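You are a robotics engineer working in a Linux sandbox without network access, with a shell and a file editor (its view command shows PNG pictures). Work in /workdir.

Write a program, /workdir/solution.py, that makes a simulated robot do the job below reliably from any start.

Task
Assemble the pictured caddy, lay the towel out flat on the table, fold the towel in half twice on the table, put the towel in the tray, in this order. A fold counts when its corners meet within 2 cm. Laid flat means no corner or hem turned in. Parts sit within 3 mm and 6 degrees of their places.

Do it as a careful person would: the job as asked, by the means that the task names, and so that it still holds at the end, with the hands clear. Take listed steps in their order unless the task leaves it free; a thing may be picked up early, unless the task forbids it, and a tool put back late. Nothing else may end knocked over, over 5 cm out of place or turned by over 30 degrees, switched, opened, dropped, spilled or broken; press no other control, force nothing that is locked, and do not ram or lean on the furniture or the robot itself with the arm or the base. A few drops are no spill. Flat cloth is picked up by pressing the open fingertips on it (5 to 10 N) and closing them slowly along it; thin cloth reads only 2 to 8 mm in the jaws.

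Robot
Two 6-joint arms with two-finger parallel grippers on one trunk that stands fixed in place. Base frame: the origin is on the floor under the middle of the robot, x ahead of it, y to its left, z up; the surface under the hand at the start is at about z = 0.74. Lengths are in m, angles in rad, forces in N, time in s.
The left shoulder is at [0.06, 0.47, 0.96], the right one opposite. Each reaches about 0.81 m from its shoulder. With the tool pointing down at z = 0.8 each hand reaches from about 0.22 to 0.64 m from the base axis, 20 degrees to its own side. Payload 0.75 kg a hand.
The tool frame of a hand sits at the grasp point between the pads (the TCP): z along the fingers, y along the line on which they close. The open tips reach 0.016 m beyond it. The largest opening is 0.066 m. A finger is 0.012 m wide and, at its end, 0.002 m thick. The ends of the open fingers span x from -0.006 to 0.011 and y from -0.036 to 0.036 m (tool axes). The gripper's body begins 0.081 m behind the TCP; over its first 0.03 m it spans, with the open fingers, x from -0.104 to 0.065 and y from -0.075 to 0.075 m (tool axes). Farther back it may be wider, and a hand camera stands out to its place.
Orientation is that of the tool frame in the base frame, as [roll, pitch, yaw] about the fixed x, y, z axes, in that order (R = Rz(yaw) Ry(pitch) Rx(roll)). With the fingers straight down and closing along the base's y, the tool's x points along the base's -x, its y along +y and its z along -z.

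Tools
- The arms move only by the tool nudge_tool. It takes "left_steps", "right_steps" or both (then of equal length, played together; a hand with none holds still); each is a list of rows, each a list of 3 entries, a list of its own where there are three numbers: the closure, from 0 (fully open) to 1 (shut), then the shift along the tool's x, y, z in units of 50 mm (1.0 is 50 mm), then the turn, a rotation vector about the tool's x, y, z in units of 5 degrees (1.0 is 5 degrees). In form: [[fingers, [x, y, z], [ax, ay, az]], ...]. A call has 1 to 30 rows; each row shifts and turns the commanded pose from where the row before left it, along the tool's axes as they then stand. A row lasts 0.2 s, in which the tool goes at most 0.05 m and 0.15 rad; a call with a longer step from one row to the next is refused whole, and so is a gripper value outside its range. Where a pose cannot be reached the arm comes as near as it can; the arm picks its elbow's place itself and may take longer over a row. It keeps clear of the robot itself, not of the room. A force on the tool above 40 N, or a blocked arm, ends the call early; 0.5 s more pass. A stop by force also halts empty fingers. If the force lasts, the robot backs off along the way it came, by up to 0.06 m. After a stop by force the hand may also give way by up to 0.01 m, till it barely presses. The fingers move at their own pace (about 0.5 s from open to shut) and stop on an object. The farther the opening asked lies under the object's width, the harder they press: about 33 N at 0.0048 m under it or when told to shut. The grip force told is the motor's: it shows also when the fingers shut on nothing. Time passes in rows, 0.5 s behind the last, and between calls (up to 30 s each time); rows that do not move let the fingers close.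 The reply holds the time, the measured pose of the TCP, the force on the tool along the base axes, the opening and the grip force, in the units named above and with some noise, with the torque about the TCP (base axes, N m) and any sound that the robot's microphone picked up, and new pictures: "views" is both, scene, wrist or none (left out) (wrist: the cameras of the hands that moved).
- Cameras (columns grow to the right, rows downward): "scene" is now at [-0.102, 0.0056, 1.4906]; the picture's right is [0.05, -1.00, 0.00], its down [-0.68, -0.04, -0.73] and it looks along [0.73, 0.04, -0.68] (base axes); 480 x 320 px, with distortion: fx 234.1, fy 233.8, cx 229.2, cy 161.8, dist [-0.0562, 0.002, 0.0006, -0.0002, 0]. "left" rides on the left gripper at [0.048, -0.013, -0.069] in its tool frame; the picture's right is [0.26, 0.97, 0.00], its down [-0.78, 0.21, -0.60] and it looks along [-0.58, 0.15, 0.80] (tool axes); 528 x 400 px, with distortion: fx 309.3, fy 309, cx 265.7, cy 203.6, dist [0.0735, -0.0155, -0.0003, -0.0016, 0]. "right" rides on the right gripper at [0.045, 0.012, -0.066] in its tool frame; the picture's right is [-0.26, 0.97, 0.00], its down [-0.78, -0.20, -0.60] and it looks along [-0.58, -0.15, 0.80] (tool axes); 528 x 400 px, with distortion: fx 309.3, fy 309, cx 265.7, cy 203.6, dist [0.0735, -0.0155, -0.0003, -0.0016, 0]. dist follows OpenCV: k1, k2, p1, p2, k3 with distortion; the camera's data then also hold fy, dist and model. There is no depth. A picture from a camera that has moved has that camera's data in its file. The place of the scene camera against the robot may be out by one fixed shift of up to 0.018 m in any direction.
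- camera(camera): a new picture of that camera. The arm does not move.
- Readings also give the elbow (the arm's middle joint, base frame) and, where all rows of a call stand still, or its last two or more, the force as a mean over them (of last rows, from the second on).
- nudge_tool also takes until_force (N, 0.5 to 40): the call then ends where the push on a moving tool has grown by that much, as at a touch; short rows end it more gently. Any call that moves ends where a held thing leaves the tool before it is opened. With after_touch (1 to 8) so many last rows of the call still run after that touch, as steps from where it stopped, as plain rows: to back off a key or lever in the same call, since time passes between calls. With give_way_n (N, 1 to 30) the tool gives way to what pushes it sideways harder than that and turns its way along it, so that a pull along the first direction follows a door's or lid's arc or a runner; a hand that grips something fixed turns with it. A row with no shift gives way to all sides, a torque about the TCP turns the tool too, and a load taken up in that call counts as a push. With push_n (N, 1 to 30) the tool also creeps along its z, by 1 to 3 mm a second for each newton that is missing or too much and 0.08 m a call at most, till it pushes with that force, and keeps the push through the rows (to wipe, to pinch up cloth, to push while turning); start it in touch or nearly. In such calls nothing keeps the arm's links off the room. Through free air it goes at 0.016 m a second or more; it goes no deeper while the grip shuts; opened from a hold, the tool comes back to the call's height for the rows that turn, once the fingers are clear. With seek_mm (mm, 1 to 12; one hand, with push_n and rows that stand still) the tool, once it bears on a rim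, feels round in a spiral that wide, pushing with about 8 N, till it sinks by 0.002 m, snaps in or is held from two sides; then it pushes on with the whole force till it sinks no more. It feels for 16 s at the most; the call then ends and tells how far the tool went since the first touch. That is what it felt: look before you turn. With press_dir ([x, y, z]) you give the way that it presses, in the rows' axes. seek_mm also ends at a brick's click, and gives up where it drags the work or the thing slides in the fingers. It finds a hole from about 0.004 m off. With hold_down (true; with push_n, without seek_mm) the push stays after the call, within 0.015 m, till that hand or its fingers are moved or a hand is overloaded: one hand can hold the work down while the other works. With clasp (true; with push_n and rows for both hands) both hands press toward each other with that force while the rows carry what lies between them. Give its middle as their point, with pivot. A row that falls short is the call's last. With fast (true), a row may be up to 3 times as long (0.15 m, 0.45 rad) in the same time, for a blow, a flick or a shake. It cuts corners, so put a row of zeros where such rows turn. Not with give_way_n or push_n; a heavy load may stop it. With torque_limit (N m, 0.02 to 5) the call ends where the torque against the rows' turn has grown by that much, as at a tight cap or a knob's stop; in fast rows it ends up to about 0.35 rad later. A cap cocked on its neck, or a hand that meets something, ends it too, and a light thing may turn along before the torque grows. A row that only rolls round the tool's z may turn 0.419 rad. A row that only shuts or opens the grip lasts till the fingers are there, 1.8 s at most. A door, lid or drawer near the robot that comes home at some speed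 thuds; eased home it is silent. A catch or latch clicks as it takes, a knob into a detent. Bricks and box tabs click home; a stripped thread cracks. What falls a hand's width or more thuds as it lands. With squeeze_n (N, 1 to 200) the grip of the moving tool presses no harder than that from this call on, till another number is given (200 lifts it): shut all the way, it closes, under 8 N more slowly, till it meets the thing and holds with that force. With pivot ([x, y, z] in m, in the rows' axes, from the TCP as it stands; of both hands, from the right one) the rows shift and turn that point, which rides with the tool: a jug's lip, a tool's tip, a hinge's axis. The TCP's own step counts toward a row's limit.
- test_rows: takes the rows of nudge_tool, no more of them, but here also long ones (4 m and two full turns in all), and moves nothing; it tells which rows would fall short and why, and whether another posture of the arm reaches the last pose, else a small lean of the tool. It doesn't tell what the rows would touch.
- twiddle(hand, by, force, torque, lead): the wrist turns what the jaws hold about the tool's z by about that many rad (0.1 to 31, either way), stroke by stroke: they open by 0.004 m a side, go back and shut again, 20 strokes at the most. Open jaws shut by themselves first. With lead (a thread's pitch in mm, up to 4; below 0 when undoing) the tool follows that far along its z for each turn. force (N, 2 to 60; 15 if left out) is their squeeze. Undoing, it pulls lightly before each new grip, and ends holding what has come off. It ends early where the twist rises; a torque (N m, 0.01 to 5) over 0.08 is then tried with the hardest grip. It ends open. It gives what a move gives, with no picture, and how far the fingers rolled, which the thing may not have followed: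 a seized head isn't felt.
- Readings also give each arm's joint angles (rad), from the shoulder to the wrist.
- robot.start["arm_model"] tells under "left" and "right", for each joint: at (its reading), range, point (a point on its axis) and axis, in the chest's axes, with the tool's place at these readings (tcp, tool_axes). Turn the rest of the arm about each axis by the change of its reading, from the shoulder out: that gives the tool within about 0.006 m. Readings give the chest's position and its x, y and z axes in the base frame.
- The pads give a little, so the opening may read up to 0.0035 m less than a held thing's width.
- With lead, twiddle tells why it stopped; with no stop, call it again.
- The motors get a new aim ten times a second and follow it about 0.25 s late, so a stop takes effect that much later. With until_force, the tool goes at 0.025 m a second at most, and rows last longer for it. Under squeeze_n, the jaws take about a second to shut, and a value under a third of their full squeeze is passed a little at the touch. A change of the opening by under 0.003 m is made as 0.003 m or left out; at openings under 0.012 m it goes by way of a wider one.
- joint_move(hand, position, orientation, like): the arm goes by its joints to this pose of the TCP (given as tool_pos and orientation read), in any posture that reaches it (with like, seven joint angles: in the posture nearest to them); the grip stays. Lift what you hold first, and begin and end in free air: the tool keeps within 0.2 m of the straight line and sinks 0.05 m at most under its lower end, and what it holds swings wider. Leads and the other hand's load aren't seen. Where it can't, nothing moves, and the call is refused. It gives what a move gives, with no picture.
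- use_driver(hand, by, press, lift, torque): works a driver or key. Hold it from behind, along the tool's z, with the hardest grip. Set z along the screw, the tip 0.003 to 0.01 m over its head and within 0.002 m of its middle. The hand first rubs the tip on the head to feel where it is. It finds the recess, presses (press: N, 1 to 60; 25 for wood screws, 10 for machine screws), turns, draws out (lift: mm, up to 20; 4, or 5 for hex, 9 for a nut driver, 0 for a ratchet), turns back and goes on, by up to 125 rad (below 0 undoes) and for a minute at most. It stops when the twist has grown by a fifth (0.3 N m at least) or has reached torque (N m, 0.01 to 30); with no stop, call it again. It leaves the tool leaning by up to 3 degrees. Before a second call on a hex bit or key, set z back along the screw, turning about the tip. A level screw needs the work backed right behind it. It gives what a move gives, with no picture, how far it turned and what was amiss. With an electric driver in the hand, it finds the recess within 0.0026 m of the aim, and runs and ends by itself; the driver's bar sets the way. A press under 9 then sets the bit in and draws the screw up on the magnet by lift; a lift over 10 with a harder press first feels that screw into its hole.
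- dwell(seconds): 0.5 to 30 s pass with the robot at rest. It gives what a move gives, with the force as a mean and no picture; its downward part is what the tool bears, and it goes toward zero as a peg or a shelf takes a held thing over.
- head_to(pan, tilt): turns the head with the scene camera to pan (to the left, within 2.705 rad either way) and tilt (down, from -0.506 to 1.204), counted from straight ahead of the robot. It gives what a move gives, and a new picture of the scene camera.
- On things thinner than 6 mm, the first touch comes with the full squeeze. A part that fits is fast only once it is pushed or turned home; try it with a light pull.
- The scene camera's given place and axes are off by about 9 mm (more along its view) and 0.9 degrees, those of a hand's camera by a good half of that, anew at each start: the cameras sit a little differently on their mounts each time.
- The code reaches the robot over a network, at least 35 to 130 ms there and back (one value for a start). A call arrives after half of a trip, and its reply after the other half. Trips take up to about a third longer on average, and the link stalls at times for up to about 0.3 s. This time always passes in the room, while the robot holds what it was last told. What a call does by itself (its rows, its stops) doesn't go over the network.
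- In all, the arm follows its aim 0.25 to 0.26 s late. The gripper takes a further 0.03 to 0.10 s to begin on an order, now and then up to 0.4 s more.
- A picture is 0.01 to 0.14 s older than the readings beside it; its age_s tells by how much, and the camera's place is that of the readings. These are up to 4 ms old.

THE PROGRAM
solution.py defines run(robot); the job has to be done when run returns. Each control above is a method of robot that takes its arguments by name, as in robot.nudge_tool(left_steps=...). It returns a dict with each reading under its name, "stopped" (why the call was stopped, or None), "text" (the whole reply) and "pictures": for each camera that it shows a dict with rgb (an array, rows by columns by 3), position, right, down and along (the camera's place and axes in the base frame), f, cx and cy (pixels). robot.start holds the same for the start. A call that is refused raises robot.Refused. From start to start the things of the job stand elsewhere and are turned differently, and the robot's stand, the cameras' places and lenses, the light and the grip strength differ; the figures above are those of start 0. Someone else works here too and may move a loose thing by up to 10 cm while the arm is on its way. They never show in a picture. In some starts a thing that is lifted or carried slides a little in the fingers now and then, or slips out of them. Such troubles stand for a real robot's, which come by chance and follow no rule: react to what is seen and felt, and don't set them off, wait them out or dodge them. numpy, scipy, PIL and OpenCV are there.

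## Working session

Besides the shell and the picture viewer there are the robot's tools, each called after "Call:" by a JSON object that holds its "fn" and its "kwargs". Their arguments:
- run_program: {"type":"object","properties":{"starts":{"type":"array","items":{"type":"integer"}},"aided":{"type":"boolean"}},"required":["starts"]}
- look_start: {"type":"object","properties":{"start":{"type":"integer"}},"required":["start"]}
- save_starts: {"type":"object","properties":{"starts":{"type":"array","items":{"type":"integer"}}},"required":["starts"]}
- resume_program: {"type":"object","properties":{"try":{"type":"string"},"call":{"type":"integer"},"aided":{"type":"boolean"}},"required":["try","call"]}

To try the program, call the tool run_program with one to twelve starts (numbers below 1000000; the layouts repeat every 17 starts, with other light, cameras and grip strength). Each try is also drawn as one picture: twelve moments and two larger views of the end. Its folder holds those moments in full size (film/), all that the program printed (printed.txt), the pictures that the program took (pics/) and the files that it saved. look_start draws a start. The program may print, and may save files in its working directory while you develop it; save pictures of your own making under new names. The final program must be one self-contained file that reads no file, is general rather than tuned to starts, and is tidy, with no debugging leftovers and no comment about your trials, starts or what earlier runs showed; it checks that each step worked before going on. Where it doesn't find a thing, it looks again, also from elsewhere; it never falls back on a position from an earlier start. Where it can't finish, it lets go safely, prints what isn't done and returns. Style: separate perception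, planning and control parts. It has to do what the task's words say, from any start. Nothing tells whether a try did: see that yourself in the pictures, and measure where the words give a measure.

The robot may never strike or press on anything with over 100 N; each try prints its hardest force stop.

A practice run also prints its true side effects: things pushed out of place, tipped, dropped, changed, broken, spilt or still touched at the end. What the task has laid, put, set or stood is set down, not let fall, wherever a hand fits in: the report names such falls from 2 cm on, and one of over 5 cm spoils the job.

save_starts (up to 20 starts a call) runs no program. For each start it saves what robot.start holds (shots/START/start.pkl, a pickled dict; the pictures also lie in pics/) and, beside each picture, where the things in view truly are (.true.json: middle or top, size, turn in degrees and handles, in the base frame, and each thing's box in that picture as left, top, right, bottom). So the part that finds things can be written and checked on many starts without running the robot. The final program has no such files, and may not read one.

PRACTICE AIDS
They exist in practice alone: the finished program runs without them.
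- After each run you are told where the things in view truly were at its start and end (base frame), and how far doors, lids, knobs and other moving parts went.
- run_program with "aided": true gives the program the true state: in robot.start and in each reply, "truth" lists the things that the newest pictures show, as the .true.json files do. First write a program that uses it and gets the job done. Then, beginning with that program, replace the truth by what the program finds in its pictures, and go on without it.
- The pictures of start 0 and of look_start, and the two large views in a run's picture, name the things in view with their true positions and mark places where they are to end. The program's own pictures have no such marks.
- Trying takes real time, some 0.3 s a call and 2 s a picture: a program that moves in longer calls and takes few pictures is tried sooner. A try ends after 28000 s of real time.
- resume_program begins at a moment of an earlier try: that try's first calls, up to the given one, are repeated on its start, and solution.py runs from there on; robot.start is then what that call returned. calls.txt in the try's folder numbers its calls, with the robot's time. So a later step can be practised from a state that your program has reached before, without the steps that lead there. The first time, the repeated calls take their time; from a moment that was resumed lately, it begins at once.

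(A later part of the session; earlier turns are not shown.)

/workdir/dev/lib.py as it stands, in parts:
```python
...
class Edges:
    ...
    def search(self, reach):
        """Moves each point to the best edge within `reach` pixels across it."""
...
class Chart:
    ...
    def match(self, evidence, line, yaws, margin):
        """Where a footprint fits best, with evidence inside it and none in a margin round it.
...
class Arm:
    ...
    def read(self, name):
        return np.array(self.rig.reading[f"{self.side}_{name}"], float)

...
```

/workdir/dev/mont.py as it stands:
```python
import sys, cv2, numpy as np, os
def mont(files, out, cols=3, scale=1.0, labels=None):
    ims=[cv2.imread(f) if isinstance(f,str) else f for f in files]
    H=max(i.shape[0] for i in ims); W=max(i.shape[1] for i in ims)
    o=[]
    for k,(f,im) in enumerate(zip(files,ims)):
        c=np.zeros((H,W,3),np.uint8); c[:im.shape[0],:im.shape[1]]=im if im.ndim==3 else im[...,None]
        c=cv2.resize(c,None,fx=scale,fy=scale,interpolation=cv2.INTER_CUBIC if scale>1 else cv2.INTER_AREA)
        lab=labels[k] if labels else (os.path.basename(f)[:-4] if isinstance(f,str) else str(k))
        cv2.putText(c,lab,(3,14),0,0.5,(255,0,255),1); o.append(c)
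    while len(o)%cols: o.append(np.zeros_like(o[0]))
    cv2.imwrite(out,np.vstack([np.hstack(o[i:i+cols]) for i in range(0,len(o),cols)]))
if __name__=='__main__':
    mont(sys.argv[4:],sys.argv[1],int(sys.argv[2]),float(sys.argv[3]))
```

```bash
cd /workdir; cat dev/t111.py; cat dev/d.py | head -80; cat dev/n.sh; ls runs | tail -30
```

```text
# close views of corners of a spread towel: measured gap against the true state
from d import *
import re
ims=[]
def gap(o,c,b):
    p=o.corner(c,b+np.pi*.75,b-np.pi*.75); near=o.contour[np.linalg.norm(o.contour-p,axis=1)<.06]
    return p,((near-p)@heading(b)[:2]).min()
for run in [d.split('/')[-1] for r in sys.argv[1].split(',') for d in sorted(glob.glob(f'/workdir/runs/{r}' if '_' in r else f'/workdir/runs/{r}_*'))]:
    ns=[int(m[1]) for l in open(f'/workdir/runs/{run}/notes.txt') if (m:=re.search(r'closeup # (\d+) flat',l))]
    if not ns: continue
    rig,V,T=load(run); w=rig.w
    for n in ns:
        v=max([v for v in V['left']+V['right'] if v.call<=n],key=lambda v:v.call); c=apply(w.toMine,v.truth['towel']['own_corners'])
        aim=v.eye()+unit(v.pose()[:3,:3]@[0,-.33,1])*.2 if hasattr(v,'pose') else v.eye()
        k=np.linalg.norm(c-aim,axis=1).argmin(); b=bearing(unit(c[(k+1)%4]-c[k])+unit(c[k-1]-c[k]))
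        try:
            o=Outline([v],Chart(c[k]-.12,c[k]+.12,.001),w); p,g=gap(o,c[k,:2],b)
        except Failure as e: print(run,n,e); continue
        d=c[k,:2]-p; print(run,n,'c',k,'gap',round(g*1000,1),'true in',round(d@heading(b)[:2]*1000),'side',round(d@heading(b+np.pi/2)[:2]*1000),'z',round((c[k,2]-TABLE)*1000),'eye',((v.eye()-c[k])*1000).round())
        im=drawtips(o,[v],2,np.array([c[k,:2],p]),[])[140:340,140:340].copy(); cv2.putText(im,f'{run[9:]} c{k} g{g*1000:.0f} z{(c[k,2]-TABLE)*1000:.0f}',(2,12),0,.45,(0,0,0)); ims.append(im)
tile(ims,8)
from lib import *
import pickle,glob,json,time,os,sys
from mont import mont
np.set_printoptions(precision=3,suppress=True,linewidth=200)
def readlog(run):
    p=glob.glob(f'/workdir/runs/{run}*/log.pkl') if not os.path.isdir(f'/workdir/runs/{run}') else [f'/workdir/runs/{run}/log.pkl']
    f=open(p[0],'rb'); L=[]
    while True:
        try: L.append(pickle.load(f))
        except Exception: break
    return L[0] if isinstance(L[0],list) else L
class Rb: pass
def load(run):
    L=readlog(run); r=Rb(); r.start=L[0][2]; num=(run if 'start' in run else glob.glob(f'/workdir/runs/{run}*')[0]).split('start')[-1]; k0=f'/workdir/dev/cache/start_{num}.pkl'
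    if r.start['t']>0: r.start=pickle.load(open(k0 if os.path.exists(k0) else f'/workdir/shots/{num}/start.pkl','rb'))
    rig=Rig(r); w=rig.w=Workplace(rig)
    if os.path.exists(f'/workdir/dev/cache/h{num}.pkl') and int(run[:3])>19:
        vals,poses,w.toMine,rig.camera.seat,rig.camera.wood=pickle.load(open(f'/workdir/dev/cache/h{num}.pkl','rb'))
    else: vals,poses,w.toMine=pickle.load(open(f'/workdir/dev/cache/{num}.pkl','rb'))
    for u,v in zip(rig.left.model.unknowns+rig.right.model.unknowns+[rig.camera.mount],vals): u.value[:]=v
    w.tray,w.near_edge,w.left_edge=[Body(s,p) for s,p in zip((TRAY,TABLE_EDGE,TABLE_EDGE),poses)]
    V={'scene':[],'left':[],'right':[]}; T={}
    for i,(n,k,rep) in enumerate(L):
        rig.reading.update(rep); T={**T,**{t['name']:t for t in rep.get('truth',[])}}
        for c,p in rep.get('pictures',{}).items():
            v=View(rig.camera,p) if c=='scene' else getattr(rig,c).view(p); v.call=i; v.truth=T; V[c].append(v)
    return rig,V,T
def bgr(v,sc=1,mask=False):
    im=np.ascontiguousarray(v.rgb[...,::-1]).copy()
    if mask: im[~v.clear]=im[~v.clear]//2+np.uint8([70,0,0])
    return cv2.resize(im,None,fx=sc,fy=sc,interpolation=cv2.INTER_CUBIC)
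def dots(im,uv,col=(0,0,255),sc=1,r=1.):
    for u in uv:
        if abs(u).max()<3000: cv2.circle(im,tuple(np.round(((u+.5)*sc-.5)*16).astype(int)),int(r*16),col,-1,cv2.LINE_AA,4)
    return im
def show(v,matches,sc=1,mask=True):
    im=bgr(v,sc,mask)
    for e in matches:
        if e.view is v and len(e.points):
            ok=(abs(e.residuals())<1.3)&(e.weights>0); uv=v.camera.project(apply(e.relative(),e.points))
            dots(im,uv[ok],(0,200,0),sc); dots(im,uv[~ok],(0,0,255),sc)
    return im
def tpose(t,off=0):
    return pose(rot_z(np.radians(t['yaw'])+off),point(t['centre'],t['foot_top_z'][0]))
def crop(v,P,half,sc):
    u=v.project(np.array(P,float)); M=np.float32([[sc,0,(half-u[0]+.5)*sc-.5],[0,sc,(half-u[1]+.5)*sc-.5]])
    return cv2.warpAffine(bgr(v),M,(int(2*half*sc),)*2,flags=cv2.INTER_CUBIC),lambda uv:uv@M[:,:2].T+M[:,2]
def bestviews(views,P,n,r=.03):
    sc=[]
    for v in views:
        uv=v.project(np.array(P)+circle(r,0)); sc.append(lookup(v.clear,uv).mean()**4/length(v.eye()-P))
    return [views[i] for i in np.argsort(sc)[::-1][:n]]
class Replay:
    class Refused(Exception): pass
    def __init__(s,run): s.L=readlog(run); s.start=s.L[0][2]; s.i=0; s.n=0; s.truth={t['name']:t for r in s.L for t in r[2].get('truth',[])}
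    def __getattr__(s,n):
        def f(**k):
            s.i+=1
            assert s.L[s.i][0]==n,(s.i,n,s.L[s.i][0])
            while n=='nudge_tool' and 'views' in k and not s.L[s.i][2].get('pictures'): s.i+=1
            return s.L[s.i][2]
        return f

def topview(views,chart,z=.742):
    return np.uint8(np.dstack([chart.merge(views,[v.smooth[...,c] for v in views],z)[0] for c in (2,1,0)]))
def flip(im): return np.ascontiguousarray(im[::-1,::-1])
def drawtips(o,views,sc=1,truth=None,tips=None):
    im=cv2.resize(topview(views,o.chart),None,fx=sc,fy=sc); c=o.chart.cells
    dots(im,c(o.contour[o.sure])[::3],(0,255,0),sc,.6); dots(im,c(o.contour[~o.sure])[::3],(255,0,0),sc,.6)
    for t in (o.tips() if tips is None else tips): dots(im,c([t.place+d*heading(t.inward)[:2] for d in (0,.004,.008,.012)]),(0,0,0),sc,1.5)
    if truth is not None: dots(im,c(truth),(255,0,255),sc,2)
    return flip(im)
def tile(ims,cols,name='a'):
    H=max(i.shape[0] for i in ims); W=max(i.shape[1] for i in ims); ims=[np.pad(i,((0,H-i.shape[0]+2),(0,W-i.shape[1]+2),(0,0))) for i in ims]
    ims+=[0*ims[0]]*(-len(ims)%cols); cv2.imwrite(f'/workdir/view/{name}.png',np.vstack([np.hstack(ims[i:i+cols]) for i in range(0,len(ims),cols)]))
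#!/bin/bash
# n.sh RUN [grep pattern]: compact notes
for d in /workdir/runs/$1*; do echo "== $(basename $d)"; grep -v -E '^(Traceback|  File|    |$)' $d/notes.txt | grep -E "${2:-.}" | sed -e 's/0\././g; s/, /,/g; s/corners//; s/  */ /g' | cut -c1-${3:-170}; done
053_start0
053_start1
053_start10
053_start15
053_start16
053_start2
053_start22
053_start26
053_start3
053_start4
053_start6
053_start8
054_start0
054_start1
054_start10
054_start15
054_start16
054_start2
054_start22
054_start26
054_start3
054_start4
054_start6
054_start8
055_start3
056_start3
057_start3
058_start3
059_start3
060_start3
```

```bash
cd /workdir; dev/n.sh 054 'FLAT|DONE|TRAY|END|RETRY|strict' 170 | head -150
```

```text
== 054_start0
RETRY # 76 a move ended early: stopped in row 14 (left hand): the held thing left the tool; the commanded pose is now the measured one <- lay_flat take_diagonal take_tail
 strict False
== 054_start1
RETRY # 77 no corner of the towel was caught <- lay_flat take_diagonal
RETRY # 138 no corner of the towel was caught <- lay_flat take_diagonal
RETRY # 198 no corner of the towel was caught <- lay_flat take_diagonal
== 054_start10
 strict False
 strict False
FLAT # 98 t 229 {} .96
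DONE fold_sheet # 121 t 288 {'10': [32,36],'32': [9,9]} .49
DONE turn_strip # 146 t 379 {'10': [30,30],'32': [10,10]} .44
DONE fold_strip # 168 t 423 {'10': [31,32],'20': [14,15],'21': [32,34],'30': [5,8],'31': [31,33],'32': [9,9]} .26
DONE turn_packet # 182 t 467 {'10': [30,30],'20': [14,15],'21': [32,33],'30': [5,6],'31': [30,31],'32': [9,9]} .25
RETRY # 217 a side of the towel could not be pinched up <- stow put_in_tray take_side
RETRY # 225 the towel does not lie in the tray <- put_towel_away stow
RETRY # 285 no corner of the towel was caught <- lay_flat take_diagonal
== 054_start15
RETRY # 88 the towel did not open along its diagonal <- lay_flat take_long_hem upper_peak
RETRY # 156 a place on the towel is out of reach <- lay_flat take_diagonal take_tip tip_pinch edge_pinch pinch_pose
RETRY # 168 a place on the towel is out of reach <- lay_flat take_diagonal take_tip tip_pinch edge_pinch pinch_pose
RETRY # 178 a place on the towel is out of reach <- lay_flat take_diagonal take_tip tip_pinch edge_pinch pinch_pose
RETRY # 250 no corner of the towel was caught <- lay_flat take_diagonal
== 054_start16
 strict False
 strict False
RETRY # 253 a move ended early: stopped in row 9 (right hand): the force on the tool passed its limit at 40 N (the readings are from after the stop); the commanded pose i
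== 054_start2
RETRY # 65 no corner of the towel was caught <- lay_flat take_diagonal
== 054_start22
== 054_start26
RETRY # 77 the towel did not open along its diagonal <- lay_flat take_long_hem upper_peak
 strict True
FLAT # 197 t 496 {} .99
DONE fold_sheet # 223 t 560 {'10': [4,6],'32': [8,10]} .51
DONE turn_strip # 248 t 649 {'10': [3,5],'32': [6,9]} .5
DONE fold_strip # 272 t 697 {'10': [4,4],'20': [4,11],'21': [8,14],'30': [7,9],'31': [4,8],'32': [11,12]} .26
== 054_start3
 strict True
FLAT # 64 t 154 {} .98
DONE fold_sheet # 92 t 223 {'10': [25,28],'32': [7,17]} .51
DONE turn_strip # 107 t 291 {'10': [25,27],'32': [3,3]} .44
DONE fold_strip # 144 t 357 {'10': [19,20],'20': [13,14],'21': [9,9],'30': [12,15],'31': [8,8],'32': [1,1]} .26
DONE turn_packet # 158 t 401 {'10': [26,26],'20': [19,20],'21': [8,8],'30': [20,21],'31': [6,6],'32': [2,2]} .26
RETRY # 207 a side of the towel could not be pinched up <- stow put_in_tray take_side
RETRY # 215 the towel does not lie in the tray <- put_towel_away stow
RETRY # 275 no corner of the towel was caught <- lay_flat take_diagonal
== 054_start4
RETRY # 99 the towel did not open along its diagonal <- lay_flat take_long_hem upper_peak
RETRY # 167 no corner of the towel was caught <- lay_flat take_diagonal
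RETRY # 229 no corner of the towel was caught <- lay_flat take_diagonal
== 054_start6
 strict False
 strict False
FLAT # 94 t 205 {} .97
RETRY # 108 a move ended early: stopped in row 10 (right hand): the held thing left the tool; the commanded pose is now the measured one <- _advance fold_sheet fold carry
DONE fold_sheet # 119 t 278 {'10': [65,65],'30': [71,71],'31': [57,57]} .32
RETRY # 119 the towel does not lie as it should <- put_towel_away fold_twice _advance
RETRY # 227 no corner of the towel was caught <- lay_flat take_diagonal
== 054_start8
 strict False
 strict False
FLAT # 95 t 230 {} .98
RETRY # 102 a move ended early: stopped in row 9 (right hand): the force on the tool passed its limit at 40 N (the readings are from after the stop); the commanded pose i
DONE fold_sheet # 111 t 273 {} .98
DONE fold_sheet # 131 t 324 {'10': [34,50],'32': [32,48]} .49
DONE turn_strip # 146 t 385 {'10': [47,52],'32': [31,46]} .47
RETRY # 190 a side of the towel could not be pinched up <- _advance fold_strip fold take_side
DONE fold_strip # 196 t 464 {'10': [49,52],'32': [31,46]} .46
RETRY # 240 a side of the towel could not be pinched up <- _advance fold_strip fold take_side
DONE fold_strip # 247 t 540 {'10': [53,54],'32': [30,46]} .45
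RETRY # 255 joint_move was refused: it found no way there; nothing moved <- _advance fold_strip fold take_side pinch play take_over call
DONE fold_strip # 263 t 578 {'10': [66,67],'32': [31,47]} .44
RETRY # 263 the towel does not lie as it should <- put_towel_away fold_twice _advance
RETRY # 324 no corner of the towel was caught <- lay_flat take_diagonal
```

```bash
cd /workdir; for s in 1 4 2; do echo == $s; grep -E 'tail|pinch #|free|RETRY|peak' runs/054_start$s/notes.txt | sed -e 's/0\././g; s/, /,/g; s/  */ /g' | cut -c1-130 | head -42; done
```

```text
== 1
 free [675,399] 95 .8
 pinch # 18 l [38,-6] at [636,386] ax 119 lean 9 w .0 c 3 [46,16,-8] []
 pinch # 26 l [38,-6] at [637,391] ax 128 lean 12 w .002 c 3 [39,13,2] []
 tail [101,133] dist 236 angle 138
 tail [106,89] dist 203 angle 134
 pinch # 49 l [38,-6] at [341,327] ax 117 lean 3 w .0101 c 0 [-11,-94,-13] []
 tail [194,147] dist 146 angle 93
 pinch # 66 l [38,-6] at [367,261] ax 44 lean 3 w .0035 c 2 [-2,-2,3] []
 tail [158,59] dist 194 angle 87
RETRY # 77 no corner of the towel was caught <- lay_flat take_diagonal
 free [697,255] 97 1.8
 pinch # 91 l [38,-6] at [644,231] ax 29 lean 20 w .0039 c 2 [-43,21,1] []
 tail [201,63] dist 155 angle 132
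 pinch # 109 l [38,-6] at [397,313] ax 97 lean 3 w .0078 c 1 [28,-98,-8] []
 tail [317,81] dist 58 angle 83
 pinch # 127 l [38,-6] at [491,254] ax 26 lean 3 w .0031 c 3 [-3,1,1] []
 tail [187,-2] dist 204 angle 134
RETRY # 138 no corner of the towel was caught <- lay_flat take_diagonal
 free [718,317] 83 .6
 pinch # 151 l [38,-6] at [683,313] ax 78 lean 23 w .0023 c 3 [2,-14,8] []
 tail [191,120] dist 148 angle 117
 pinch # 168 l [38,-6] at [397,357] ax 107 lean 3 w .0023 c 1 [-4,-19,-8] []
 tail [301,196] dist 74 angle 142
 pinch # 187 l [38,-6] at [387,219] ax 51 lean 3 w .002 c 3 [12,41,-12] []
 tail [169,5] dist 214 angle 58
RETRY # 198 no corner of the towel was caught <- lay_flat take_diagonal
 pinch # 206 l [40,12] at [406,251] ax 90 lean 0 w .0023 c 0 [-6,0,-12] [[4,-52,-12],[33,25,-12]]
 free [380,306] 99 1.1
 pinch # 224 l [38,-6] at [422,306] ax 108 lean 3 w .0023 c 3 [-34,-48,3] []
 tail [195,-6] dist 203 angle 117
 pinch # 242 l [38,-6] at [394,237] ax 42 lean 3 w .0023 c 1 [18,-33,-4] [[-13,29,29]]
 tail [194,103] dist 149 angle 122
 pinch # 261 l [38,-6] at [354,274] ax 13 lean 3 w .002 c 3 [20,-27,-10] [[-18,42,7]]
 tail [119,84] dist 224 angle 123
 tail [96,45] dist 212 angle 113
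 self.take_diagonal(*self.free_corner(outline))
== 4
 free [637,518] 86 .3
 pinch # 17 l [38,-6] at [595,522] ax 65 lean 3 w .0022 c 3 [24,-6,23] []
 tail [106,46] dist 249 angle 93
 tail [86,54] dist 235 angle 91
 tail [84,61] dist 220 angle 92
 pinch # 56 l [38,-6] at [303,239] ax 39 lean 3 w .0031 c 0 [-46,9,-8] []
 tail [297,170] dist 54 angle 67
 pinch # 73 l [38,-6] at [372,322] ax 66 lean 3 w .0018 c 0 [-25,10,6] [[44,31,9]]
 tail [123,55] dist 230 angle 101
 tail [83,82] dist 223 angle 139
 pinch # 96 r [38,-6] at [355,137] ax 177 lean 32 w .007 c 2 [-24,47,27] []
RETRY # 99 the towel did not open along its diagonal <- lay_flat take_long_hem upper_peak
 free [404,531] 94 .7
 pinch # 120 l [38,-6] at [439,518] ax 78 lean 3 w .0025 c 0 [-19,2,27] []
 tail [128,95] dist 213 angle 115
 pinch # 138 l [38,-6] at [316,239] ax 67 lean 3 w .0029 c 3 [29,66,-12] []
 tail [178,72] dist 173 angle 96
 pinch # 156 l [38,-6] at [292,256] ax 51 lean 3 w .0025 c 1 [0,40,-13] [[41,-39,-13]]
 tail [241,46] dist 133 angle 77
RETRY # 167 no corner of the towel was caught <- lay_flat take_diagonal
 free [306,259] 89 .7
 pinch # 182 l [38,-6] at [327,228] ax 27 lean 3 w .002 c 3 [2,-46,-14] []
 tail [266,67] dist 98 angle 133
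 pinch # 200 l [38,-6] at [365,251] ax 12 lean 3 w .0018 c 1 [-4,16,11] [[28,44,-12]]
 tail [359,74] dist 63 angle 110
 pinch # 218 l [38,-6] at [420,395] ax 115 lean 3 w .0025 c 0 [3,2,0] [[9,-34,-11]]
 tail [309,138] dist 30 angle 100
RETRY # 229 no corner of the towel was caught <- lay_flat take_diagonal
 pinch # 237 l [40,12] at [369,297] ax 90 lean 0 w .002 c 1 [39,-64,-7] []
 free [264,306] 98 1.1
 pinch # 254 l [38,-6] at [298,294] ax 46 lean 3 w .002 c 3 [3,28,-11] []
 self.take_diagonal(*self.free_corner(outline))
 if self.take_tail():
 File "solution.py",line 2538,in take_tail
 tail,outline = self.trail(self.lane.at(.01,across),run)
== 2
 free [463,145] 76 1.1
 pinch # 18 l [38,-6] at [459,170] ax 11 lean 3 w .0027 c 1 [29,-39,-6] []
 tail [201,78] dist 148 angle 84
 pinch # 36 l [38,-6] at [343,171] ax 29 lean 3 w .0027 c 3 [-6,22,24] []
 tail [252,77] dist 103 angle 105
 pinch # 54 l [38,-6] at [352,190] ax 29 lean 3 w .0036 c 1 [17,-21,-12] [[-35,20,11],[-13,38,-12]]
 tail [161,92] dist 183 angle 157
RETRY # 65 no corner of the towel was caught <- lay_flat take_diagonal
 free [669,255] 80 1.1
 pinch # 78 l [38,-6] at [631,256] ax 47 lean 15 w .0018 c 0 [-2,20,12] [[-16,-26,11]]
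 tail [36,37] dist 319 angle 89
 pinch # 90 r [38,-6] at [311,44] ax 147 lean 4 w .0021 c 2 [-18,-26,7] [[26,45,5]]
 peak [261,80] 90
 pinch # 105 r [38,-6] at [293,108] ax 149 lean 18 w .0012 c 3 [-15,-19,14] []
 pinch # 122 l [38,-6] at [316,414] ax -2 lean 3 w .0018 c 1 [9,24,14] []
 pinch # 123 r [38,-6] at [288,23] ax 178 lean 3 w .0024 c 2 [-17,-20,-3] []
 pinch # 138 l [38,-6] at [306,396] ax 5 lean 3 w .0027 c 0 [-13,27,-8] []
 pinch # 139 r [38,-6] at [315,32] ax -175 lean 3 w .0018 c 3 [9,-42,10] []
 pinch # 154 l [38,-6] at [318,404] ax -3 lean 3 w .0018 c 1 [4,20,24] []
 pinch # 155 r [38,-6] at [302,15] ax 177 lean 3 w .003 c 2 [-15,-26,3] []
 free [298,450] 91 .5
 pinch # 177 l [38,-6] at [338,434] ax 88 lean 3 w .0018 c 0 [-10,20,12] []
 tail [121,70] dist 227 angle 95
 pinch # 191 r [38,-6] at [407,9] ax 93 lean 7 w .0003 c 3 [-15,41,-4] [[-47,36,-8]]
 pinch # 197 r [38,-6] at [400,39] ax 81 lean 9 w .003 c 3 [-4,2,3] [[-37,-12,-6]]
 peak [378,349] 102
 pinch # 210 l [38,-6] at [389,305] ax -13 lean 3 w .0018 c 1 [15,26,25] []
 free [513,-26] 91 1.6
 pinch # 230 l [38,-6] at [509,-15] ax 77 lean 37 w .0027 c 2 [13,33,-6] [[-26,-1,35]]
 tail [133,120] dist 207 angle 118
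 pinch # 250 l [38,-6] at [288,167] ax 42 lean 3 w .0021 c 0 [22,46,-8] []
 self.take_diagonal(*self.free_corner(outline))
 if self.take_tail():
 File "solution.py",line 2538,in take_tail
 tail,outline = self.trail(self.lane.at(.01,across),run)
```

```bash
cd /workdir; for r in 051 053 054; do echo == $r; for d in runs/${r}_*; do echo -n "${d##*start}: "; grep -E '^  tail' $d/notes.txt | awk '{for(i=1;i<=NF;i++) if($i=="dist") printf "%s ",$(i+1)}'; echo; done; done; diff <(sed -n '/def trail/,/def lay_diagonal/p' /tmp/src_051/54_towel.py) <(sed -n '/def trail/,/def lay_diagonal/p' /tmp/src_054/54_towel.py); cat dev/t73.py
```

```text
== 051
0: 270 337 
1: 300 323 309 322 
10: 217 280 186 308 219 308 
15: 202 299 304 230 305 
16: 253 325 246 281 
2: 282 213 195 198 197 167 284 144 
22: 353 188 202 151 172 255 245 277 276 263 
26: 281 
3: 229 257 315 55 187 237 272 
4: 301 330 210 319 304 
6: 282 325 337 210 
8: 303 44 218 188 220 193 200 278 
== 053
0: 
1: 
10: 
15: 
16: 
2: 
22: 
26: 
3: 
4: 
6: 
8: 
== 054
0: 225 206 56 221 189 
1: 236 203 146 194 155 58 204 148 74 214 203 149 224 212 
10: 247 218 155 155 
15: 218 162 221 229 94 114 141 165 
16: 234 209 247 125 
2: 148 103 183 319 227 207 
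22: 86 135 238 233 199 231 265 
26: 276 321 167 182 231 
3: 251 108 202 165 244 237 225 
4: 249 235 220 54 230 223 213 173 133 98 63 30 
6: 235 290 193 191 79 115 280 
8: 288 191 185 186 
# t73.py RUN pattern scale cols [max per start]: the scene picture of the first survey after each matching note
from d import *
import re,glob
ims=[]; sc=float(sys.argv[3])
for run in [d.split('/')[-1] for r in sys.argv[1].split(',') for d in sorted(glob.glob(f'/workdir/runs/{r}' if '_' in r else f'/workdir/runs/{r}_*'))]:
    L=readlog(run); lines=open(f'/workdir/runs/{run}/notes.txt').read().split('\n'); cnt=0
    for j,line in enumerate(lines):
        if not re.search(sys.argv[2],line): continue
        m=next((m for l in lines[j:] if (m:=re.match(r'survey # (\d+)',l))),None)
        cnt+=1
        if not m or cnt>int((sys.argv+[99])[5]): continue
        i=next(i for i in range(int(m[1]),-1,-1) if 'scene' in L[i][2].get('pictures',{})); p=L[i][2]['pictures']['scene']
        t=[t for t in L[i][2].get('truth',[]) if t['name']=='towel']; U=[]
        for c in (t[0]['own_corners'] if t else []):
            d=np.array(c)-p['position']; u=np.array([d@p['right'],d@p['down']])/(d@p['along']); u*=1-.056*u@u; U.append(u*p['f']+[p['cx'],p['cy']])
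        x0,y0=(np.mean(U,0)-[105,55]).astype(int).clip(0,None) if U else (40,100)
        im=cv2.resize(np.ascontiguousarray(p['rgb'][y0:y0+115,x0:x0+210,::-1]),None,fx=sc,fy=sc,interpolation=cv2.INTER_CUBIC)
        for k,u in enumerate(U): cv2.putText(im,str(k),tuple(((u-[x0,y0])*sc+[-3,4]).astype(int)),0,.35,(255,0,0))
        cv2.putText(im,f'{run.split("start")[1]} #{i} {line.strip()[:14]}',(2,11),0,.4,(0,255,255)); ims.append(im)
tile(ims,int(sys.argv[4]))
```

```bash
cd /workdir; cat > dev/t112.py <<'E'
import sys,glob,re,ast,numpy as np
for r in sys.argv[1:]:
  for d in sorted(glob.glob(f'/workdir/runs/{r}_*')):
    L=open(d+'/notes.txt').read().split('\n'); out=[]; pin=''
    for i,l in enumerate(L):
        if m:=re.match(r'  pinch # \d+ l .* w ([\d.]+) c (\d) (\[[^\]]*\])',l): pin=(m[1],int(m[2]),round(np.linalg.norm(ast.literal_eval(m[3])))); first=True
        if (m:=re.match(r'trail # (\d+) t \d+ (\[\[.*\]\])',l)) and pin and first:
            c=np.array(ast.literal_eval(m[2])); k=c[:,2].argmax(); t=re.search(r'dist (\d+) angle (\d+)',L[i+1]); first=False
            o=c[(k+2)%4]; out.append(f'#{m[1]} w{float(pin[0])*1e4:.0f} off{pin[2]} c{k} z{c[k,2]} opp{np.linalg.norm(o[:2]-c[k,:2]):.0f}/{o[2]} d{t[1]}/{t[2]}')
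    print(d.split('/')[-1],' | '.join(out))
E
python3 dev/t112.py 051 054
```

```text
051_start0 #29 w22 off7 c3 z358 opp270/4 d270/99 | #101 w18 off11 c3 z355 opp324/1 d337/82
051_start1 #24 w16 off7 c3 z351 opp305/12 d300/109 | #246 w16 off4 c0 z360 opp321/7 d323/95 | #293 w20 off18 c2 z371 opp308/11 d309/60 | #476 w20 off18 c0 z368 opp310/1 d322/88
051_start10 #24 w18 off86 c3 z335 opp209/1 d217/166 | #41 w24 off1 c0 z360 opp262/9 d280/86 | #144 w28 off17 c2 z372 opp159/3 d186/108 | #161 w18 off6 c1 z359 opp306/1 d308/102 | #310 w24 off98 c1 z268 opp113/1 d219/88 | #327 w24 off2 c3 z362 opp300/12 d308/112
051_start15 #21 w25 off80 c3 z301 opp205/1 d202/69 | #38 w25 off13 c0 z351 opp315/7 d299/91 | #181 w18 off6 c0 z364 opp316/1 d304/95 | #227 w31 off23 c1 z344 opp233/1 d230/139 | #370 w16 off2 c0 z359 opp317/1 d305/79
051_start16 #22 w22 off1 c3 z362 opp222/1 d253/90 | #240 w20 off20 c2 z372 opp325/8 d325/58 | #373 w17 off136 c2 z247 opp71/1 d246/75 | #449 w17 off7 c3 z363 opp268/1 d281/101
051_start2 #22 w24 off21 c3 z363 opp288/1 d282/98 | #129 w27 off23 c1 z362 opp179/1 d213/84 | #147 w21 off70 c2 z297 opp197/5 d195/166 | #165 w15 off92 c0 z243 opp216/1 d198/125 | #192 w24 off86 c0 z208 opp183/1 d197/141 | #209 w21 off81 c3 z280 opp156/17 d167/88 | #226 w21 off62 c1 z329 opp341/11 d284/108 | #414 w36 off249 c2 z112 opp26/93 d144/94
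051_start22 #22 w24 off5 c3 z363 opp351/1 d353/83 | #138 w24 off12 c0 z360 opp133/1 d188/123 | #155 w19 off27 c3 z342 opp206/1 d202/110 | #172 w24 off23 c1 z248 opp170/21 d151/84 | #199 w19 off128 c1 z223 opp187/15 d172/133 | #216 w16 off52 c3 z336 opp296/16 d255/123 | #259 w27 off9 c1 z368 opp239/1 d245/102 | #307 w19 off48 c1 z336 opp266/1 d277/92 | #361 w24 off53 c1 z371 opp191/1 d276/75 | #407 w24 off25 c0 z366 opp254/1 d263/110
051_start26 #22 w22 off2 c3 z355 opp275/1 d281/55
051_start3 #23 w24 off8 c3 z363 opp226/1 d229/106 | #110 w21 off17 c2 z369 opp316/1 d315/111 | #169 w24 off53 c0 z205 opp67/1 d55/28 | #187 w32 off55 c2 z303 opp166/8 d187/37 | #213 w18 off6 c0 z353 opp230/1 d237/72
051_start4 #22 w18 off2 c3 z357 opp298/8 d301/114 | #180 w18 off13 c2 z368 opp327/17 d330/100 | #281 w23 off12 c1 z343 opp178/1 d210/167 | #299 w16 off18 c2 z365 opp320/3 d319/98 | #462 w22 off5 c2 z357 opp302/1 d304/99
051_start6 #22 w21 off4 c3 z359 opp287/5 d282/91 | #179 w21 off17 c2 z363 opp322/1 d325/152 | #226 w18 off3 c0 z352 opp339/7 d337/91 | #474 w24 off4 c3 z376 opp180/19 d210/131
051_start8 #24 w17 off9 c3 z354 opp299/1 d303/79 | #253 w24 off7 c1 z368 opp55/53 d44/77 | #273 w20 off79 c3 z279 opp198/1 d218/57 | #291 w20 off77 c1 z282 opp234/5 d188/79 | #315 w20 off5 c3 z348 opp225/1 d220/93 | #333 w20 off94 c0 z347 opp213/20 d193/91 | #361 w20 off29 c2 z334 opp217/14 d200/83 | #384 w17 off16 c0 z366 opp280/1 d278/88
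054_start0 #23 w18 off24 c3 z353 opp224/1 d225/137 | #100 w93 off50 c1 z335 opp132/2 d206/86 | #119 w19 off93 c2 z255 opp62/1 d56/57 | #139 w22 off73 c1 z286 opp128/3 d221/132 | #267 w19 off39 c2 z360 opp185/1 d189/169
054_start1 #31 w20 off41 c3 z361 opp249/20 d236/138 | #54 w101 off96 c0 z272 opp113/1 d146/93 | #71 w35 off4 c2 z358 opp191/1 d194/87 | #96 w39 off48 c2 z324 opp147/1 d155/132 | #114 w78 off102 c0 z255 opp105/6 d58/83 | #132 w31 off3 c3 z354 opp177/1 d204/134 | #156 w23 off16 c3 z339 opp114/1 d148/117 | #173 w23 off21 c1 z215 opp108/1 d74/142 | #192 w20 off44 c3 z288 opp172/3 d214/58 | #229 w23 off59 c3 z317 opp182/1 d203/117 | #247 w23 off38 c0 z371 opp155/1 d149/122 | #266 w20 off35 c2 z365 opp237/3 d224/123
054_start10 #22 w24 off55 c3 z369 opp241/3 d247/83 | #243 w21 off13 c0 z379 opp218/4 d218/132 | #261 w18 off64 c2 z285 opp173/7 d155/95 | #279 w21 off16 c1 z374 opp145/13 d155/167
054_start15 #21 w20 off52 c3 z334 opp197/1 d218/104 | #54 w23 off60 c0 z317 opp208/1 d162/120 | #78 w20 off43 c2 z371 opp212/23 d221/79 | #123 w25 off44 c0 z377 opp257/28 d229/96 | #209 w25 off24 c3 z273 opp28/5 d94/112 | #227 w25 off34 c1 z325 opp34/1 d114/97 | #244 w63 off49 c3 z238 opp44/1 d141/128 | #267 w16 off89 c1 z261 opp183/15 d165/129
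054_start16 #22 w17 off37 c3 z365 opp235/1 d234/116 | #187 w20 off42 c0 z358 opp197/1 d209/119 | #206 w20 off38 c3 z364 opp219/13 d247/83 | #296 w34 off27 c3 z315 opp145/8 d125/87
054_start2 #23 w27 off49 c1 z375 opp112/4 d148/84 | #41 w27 off33 c3 z362 opp93/1 d103/105 | #59 w36 off30 c0 z357 opp162/1 d183/157 | #83 w18 off23 c0 z368 opp309/3 d319/89 | #182 w18 off25 c0 z364 opp254/12 d227/95 | #235 w27 off36 c3 z375 opp145/4 d207/118
054_start22 #22 w30 off60 c0 z394 opp137/1 d86/68 | #40 w30 off32 c2 z364 opp150/1 d135/76 | #57 w30 off54 c1 z244 opp221/1 d238/127 | #102 w19 off9 c3 z336 opp208/3 d233/120 | #196 w46 off25 c0 z376 opp190/1 d199/147 | #213 w24 off42 c3 z366 opp204/22 d231/100
054_start26 #21 w24 off32 c3 z362 opp274/1 d276/103 | #68 w19 off3 c2 z359 opp320/1 d321/86 | #101 w35 off34 c0 z371 opp200/2 d167/132 | #118 w30 off14 c2 z366 opp163/1 d182/71 | #135 w24 off22 c0 z324 opp234/1 d231/70
054_start3 #22 w18 off49 c3 z365 opp237/1 d251/98 | #233 w28 off240 c0 z121 opp23/94 d108/125 | #250 w28 off48 c0 z349 opp265/3 d202/98 | #269 w24 off83 c3 z235 opp137/1 d165/124 | #292 w21 off48 c1 z365 opp254/4 d244/92
054_start4 #22 w22 off34 c3 z384 opp244/1 d249/93 | #61 w31 off48 c1 z198 opp71/11 d54/67 | #78 w18 off28 c0 z351 opp238/15 d230/101 | #125 w25 off33 c0 z375 opp171/15 d213/115 | #143 w29 off73 c2 z287 opp33/1 d173/96 | #161 w25 off42 c1 z297 opp148/1 d133/77 | #187 w20 off48 c3 z268 opp60/17 d98/133 | #205 w18 off20 c1 z354 opp26/6 d63/110 | #223 w25 off4 c0 z357 opp53/247 d30/100
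054_start6 #22 w18 off49 c3 z391 opp242/24 d235/134 | #137 w21 off38 c2 z385 opp269/1 d290/69 | #185 w24 off51 c0 z358 opp221/14 d193/106 | #204 w27 off73 c2 z278 opp235/7 d191/89 | #221 w24 off25 c1 z306 opp12/1 d79/91 | #248 w21 off76 c2 z268 opp186/1 d115/94 | #265 w18 off13 c1 z369 opp235/1 d280/93
054_start8 #22 w20 off40 c3 z374 opp255/1 d288/81 | #284 w20 off113 c2 z229 opp182/1 d191/170 | #301 w27 off70 c1 z288 opp158/1 d185/47 | #318 w24 off36 c2 z369 opp186/1 d186/110
```

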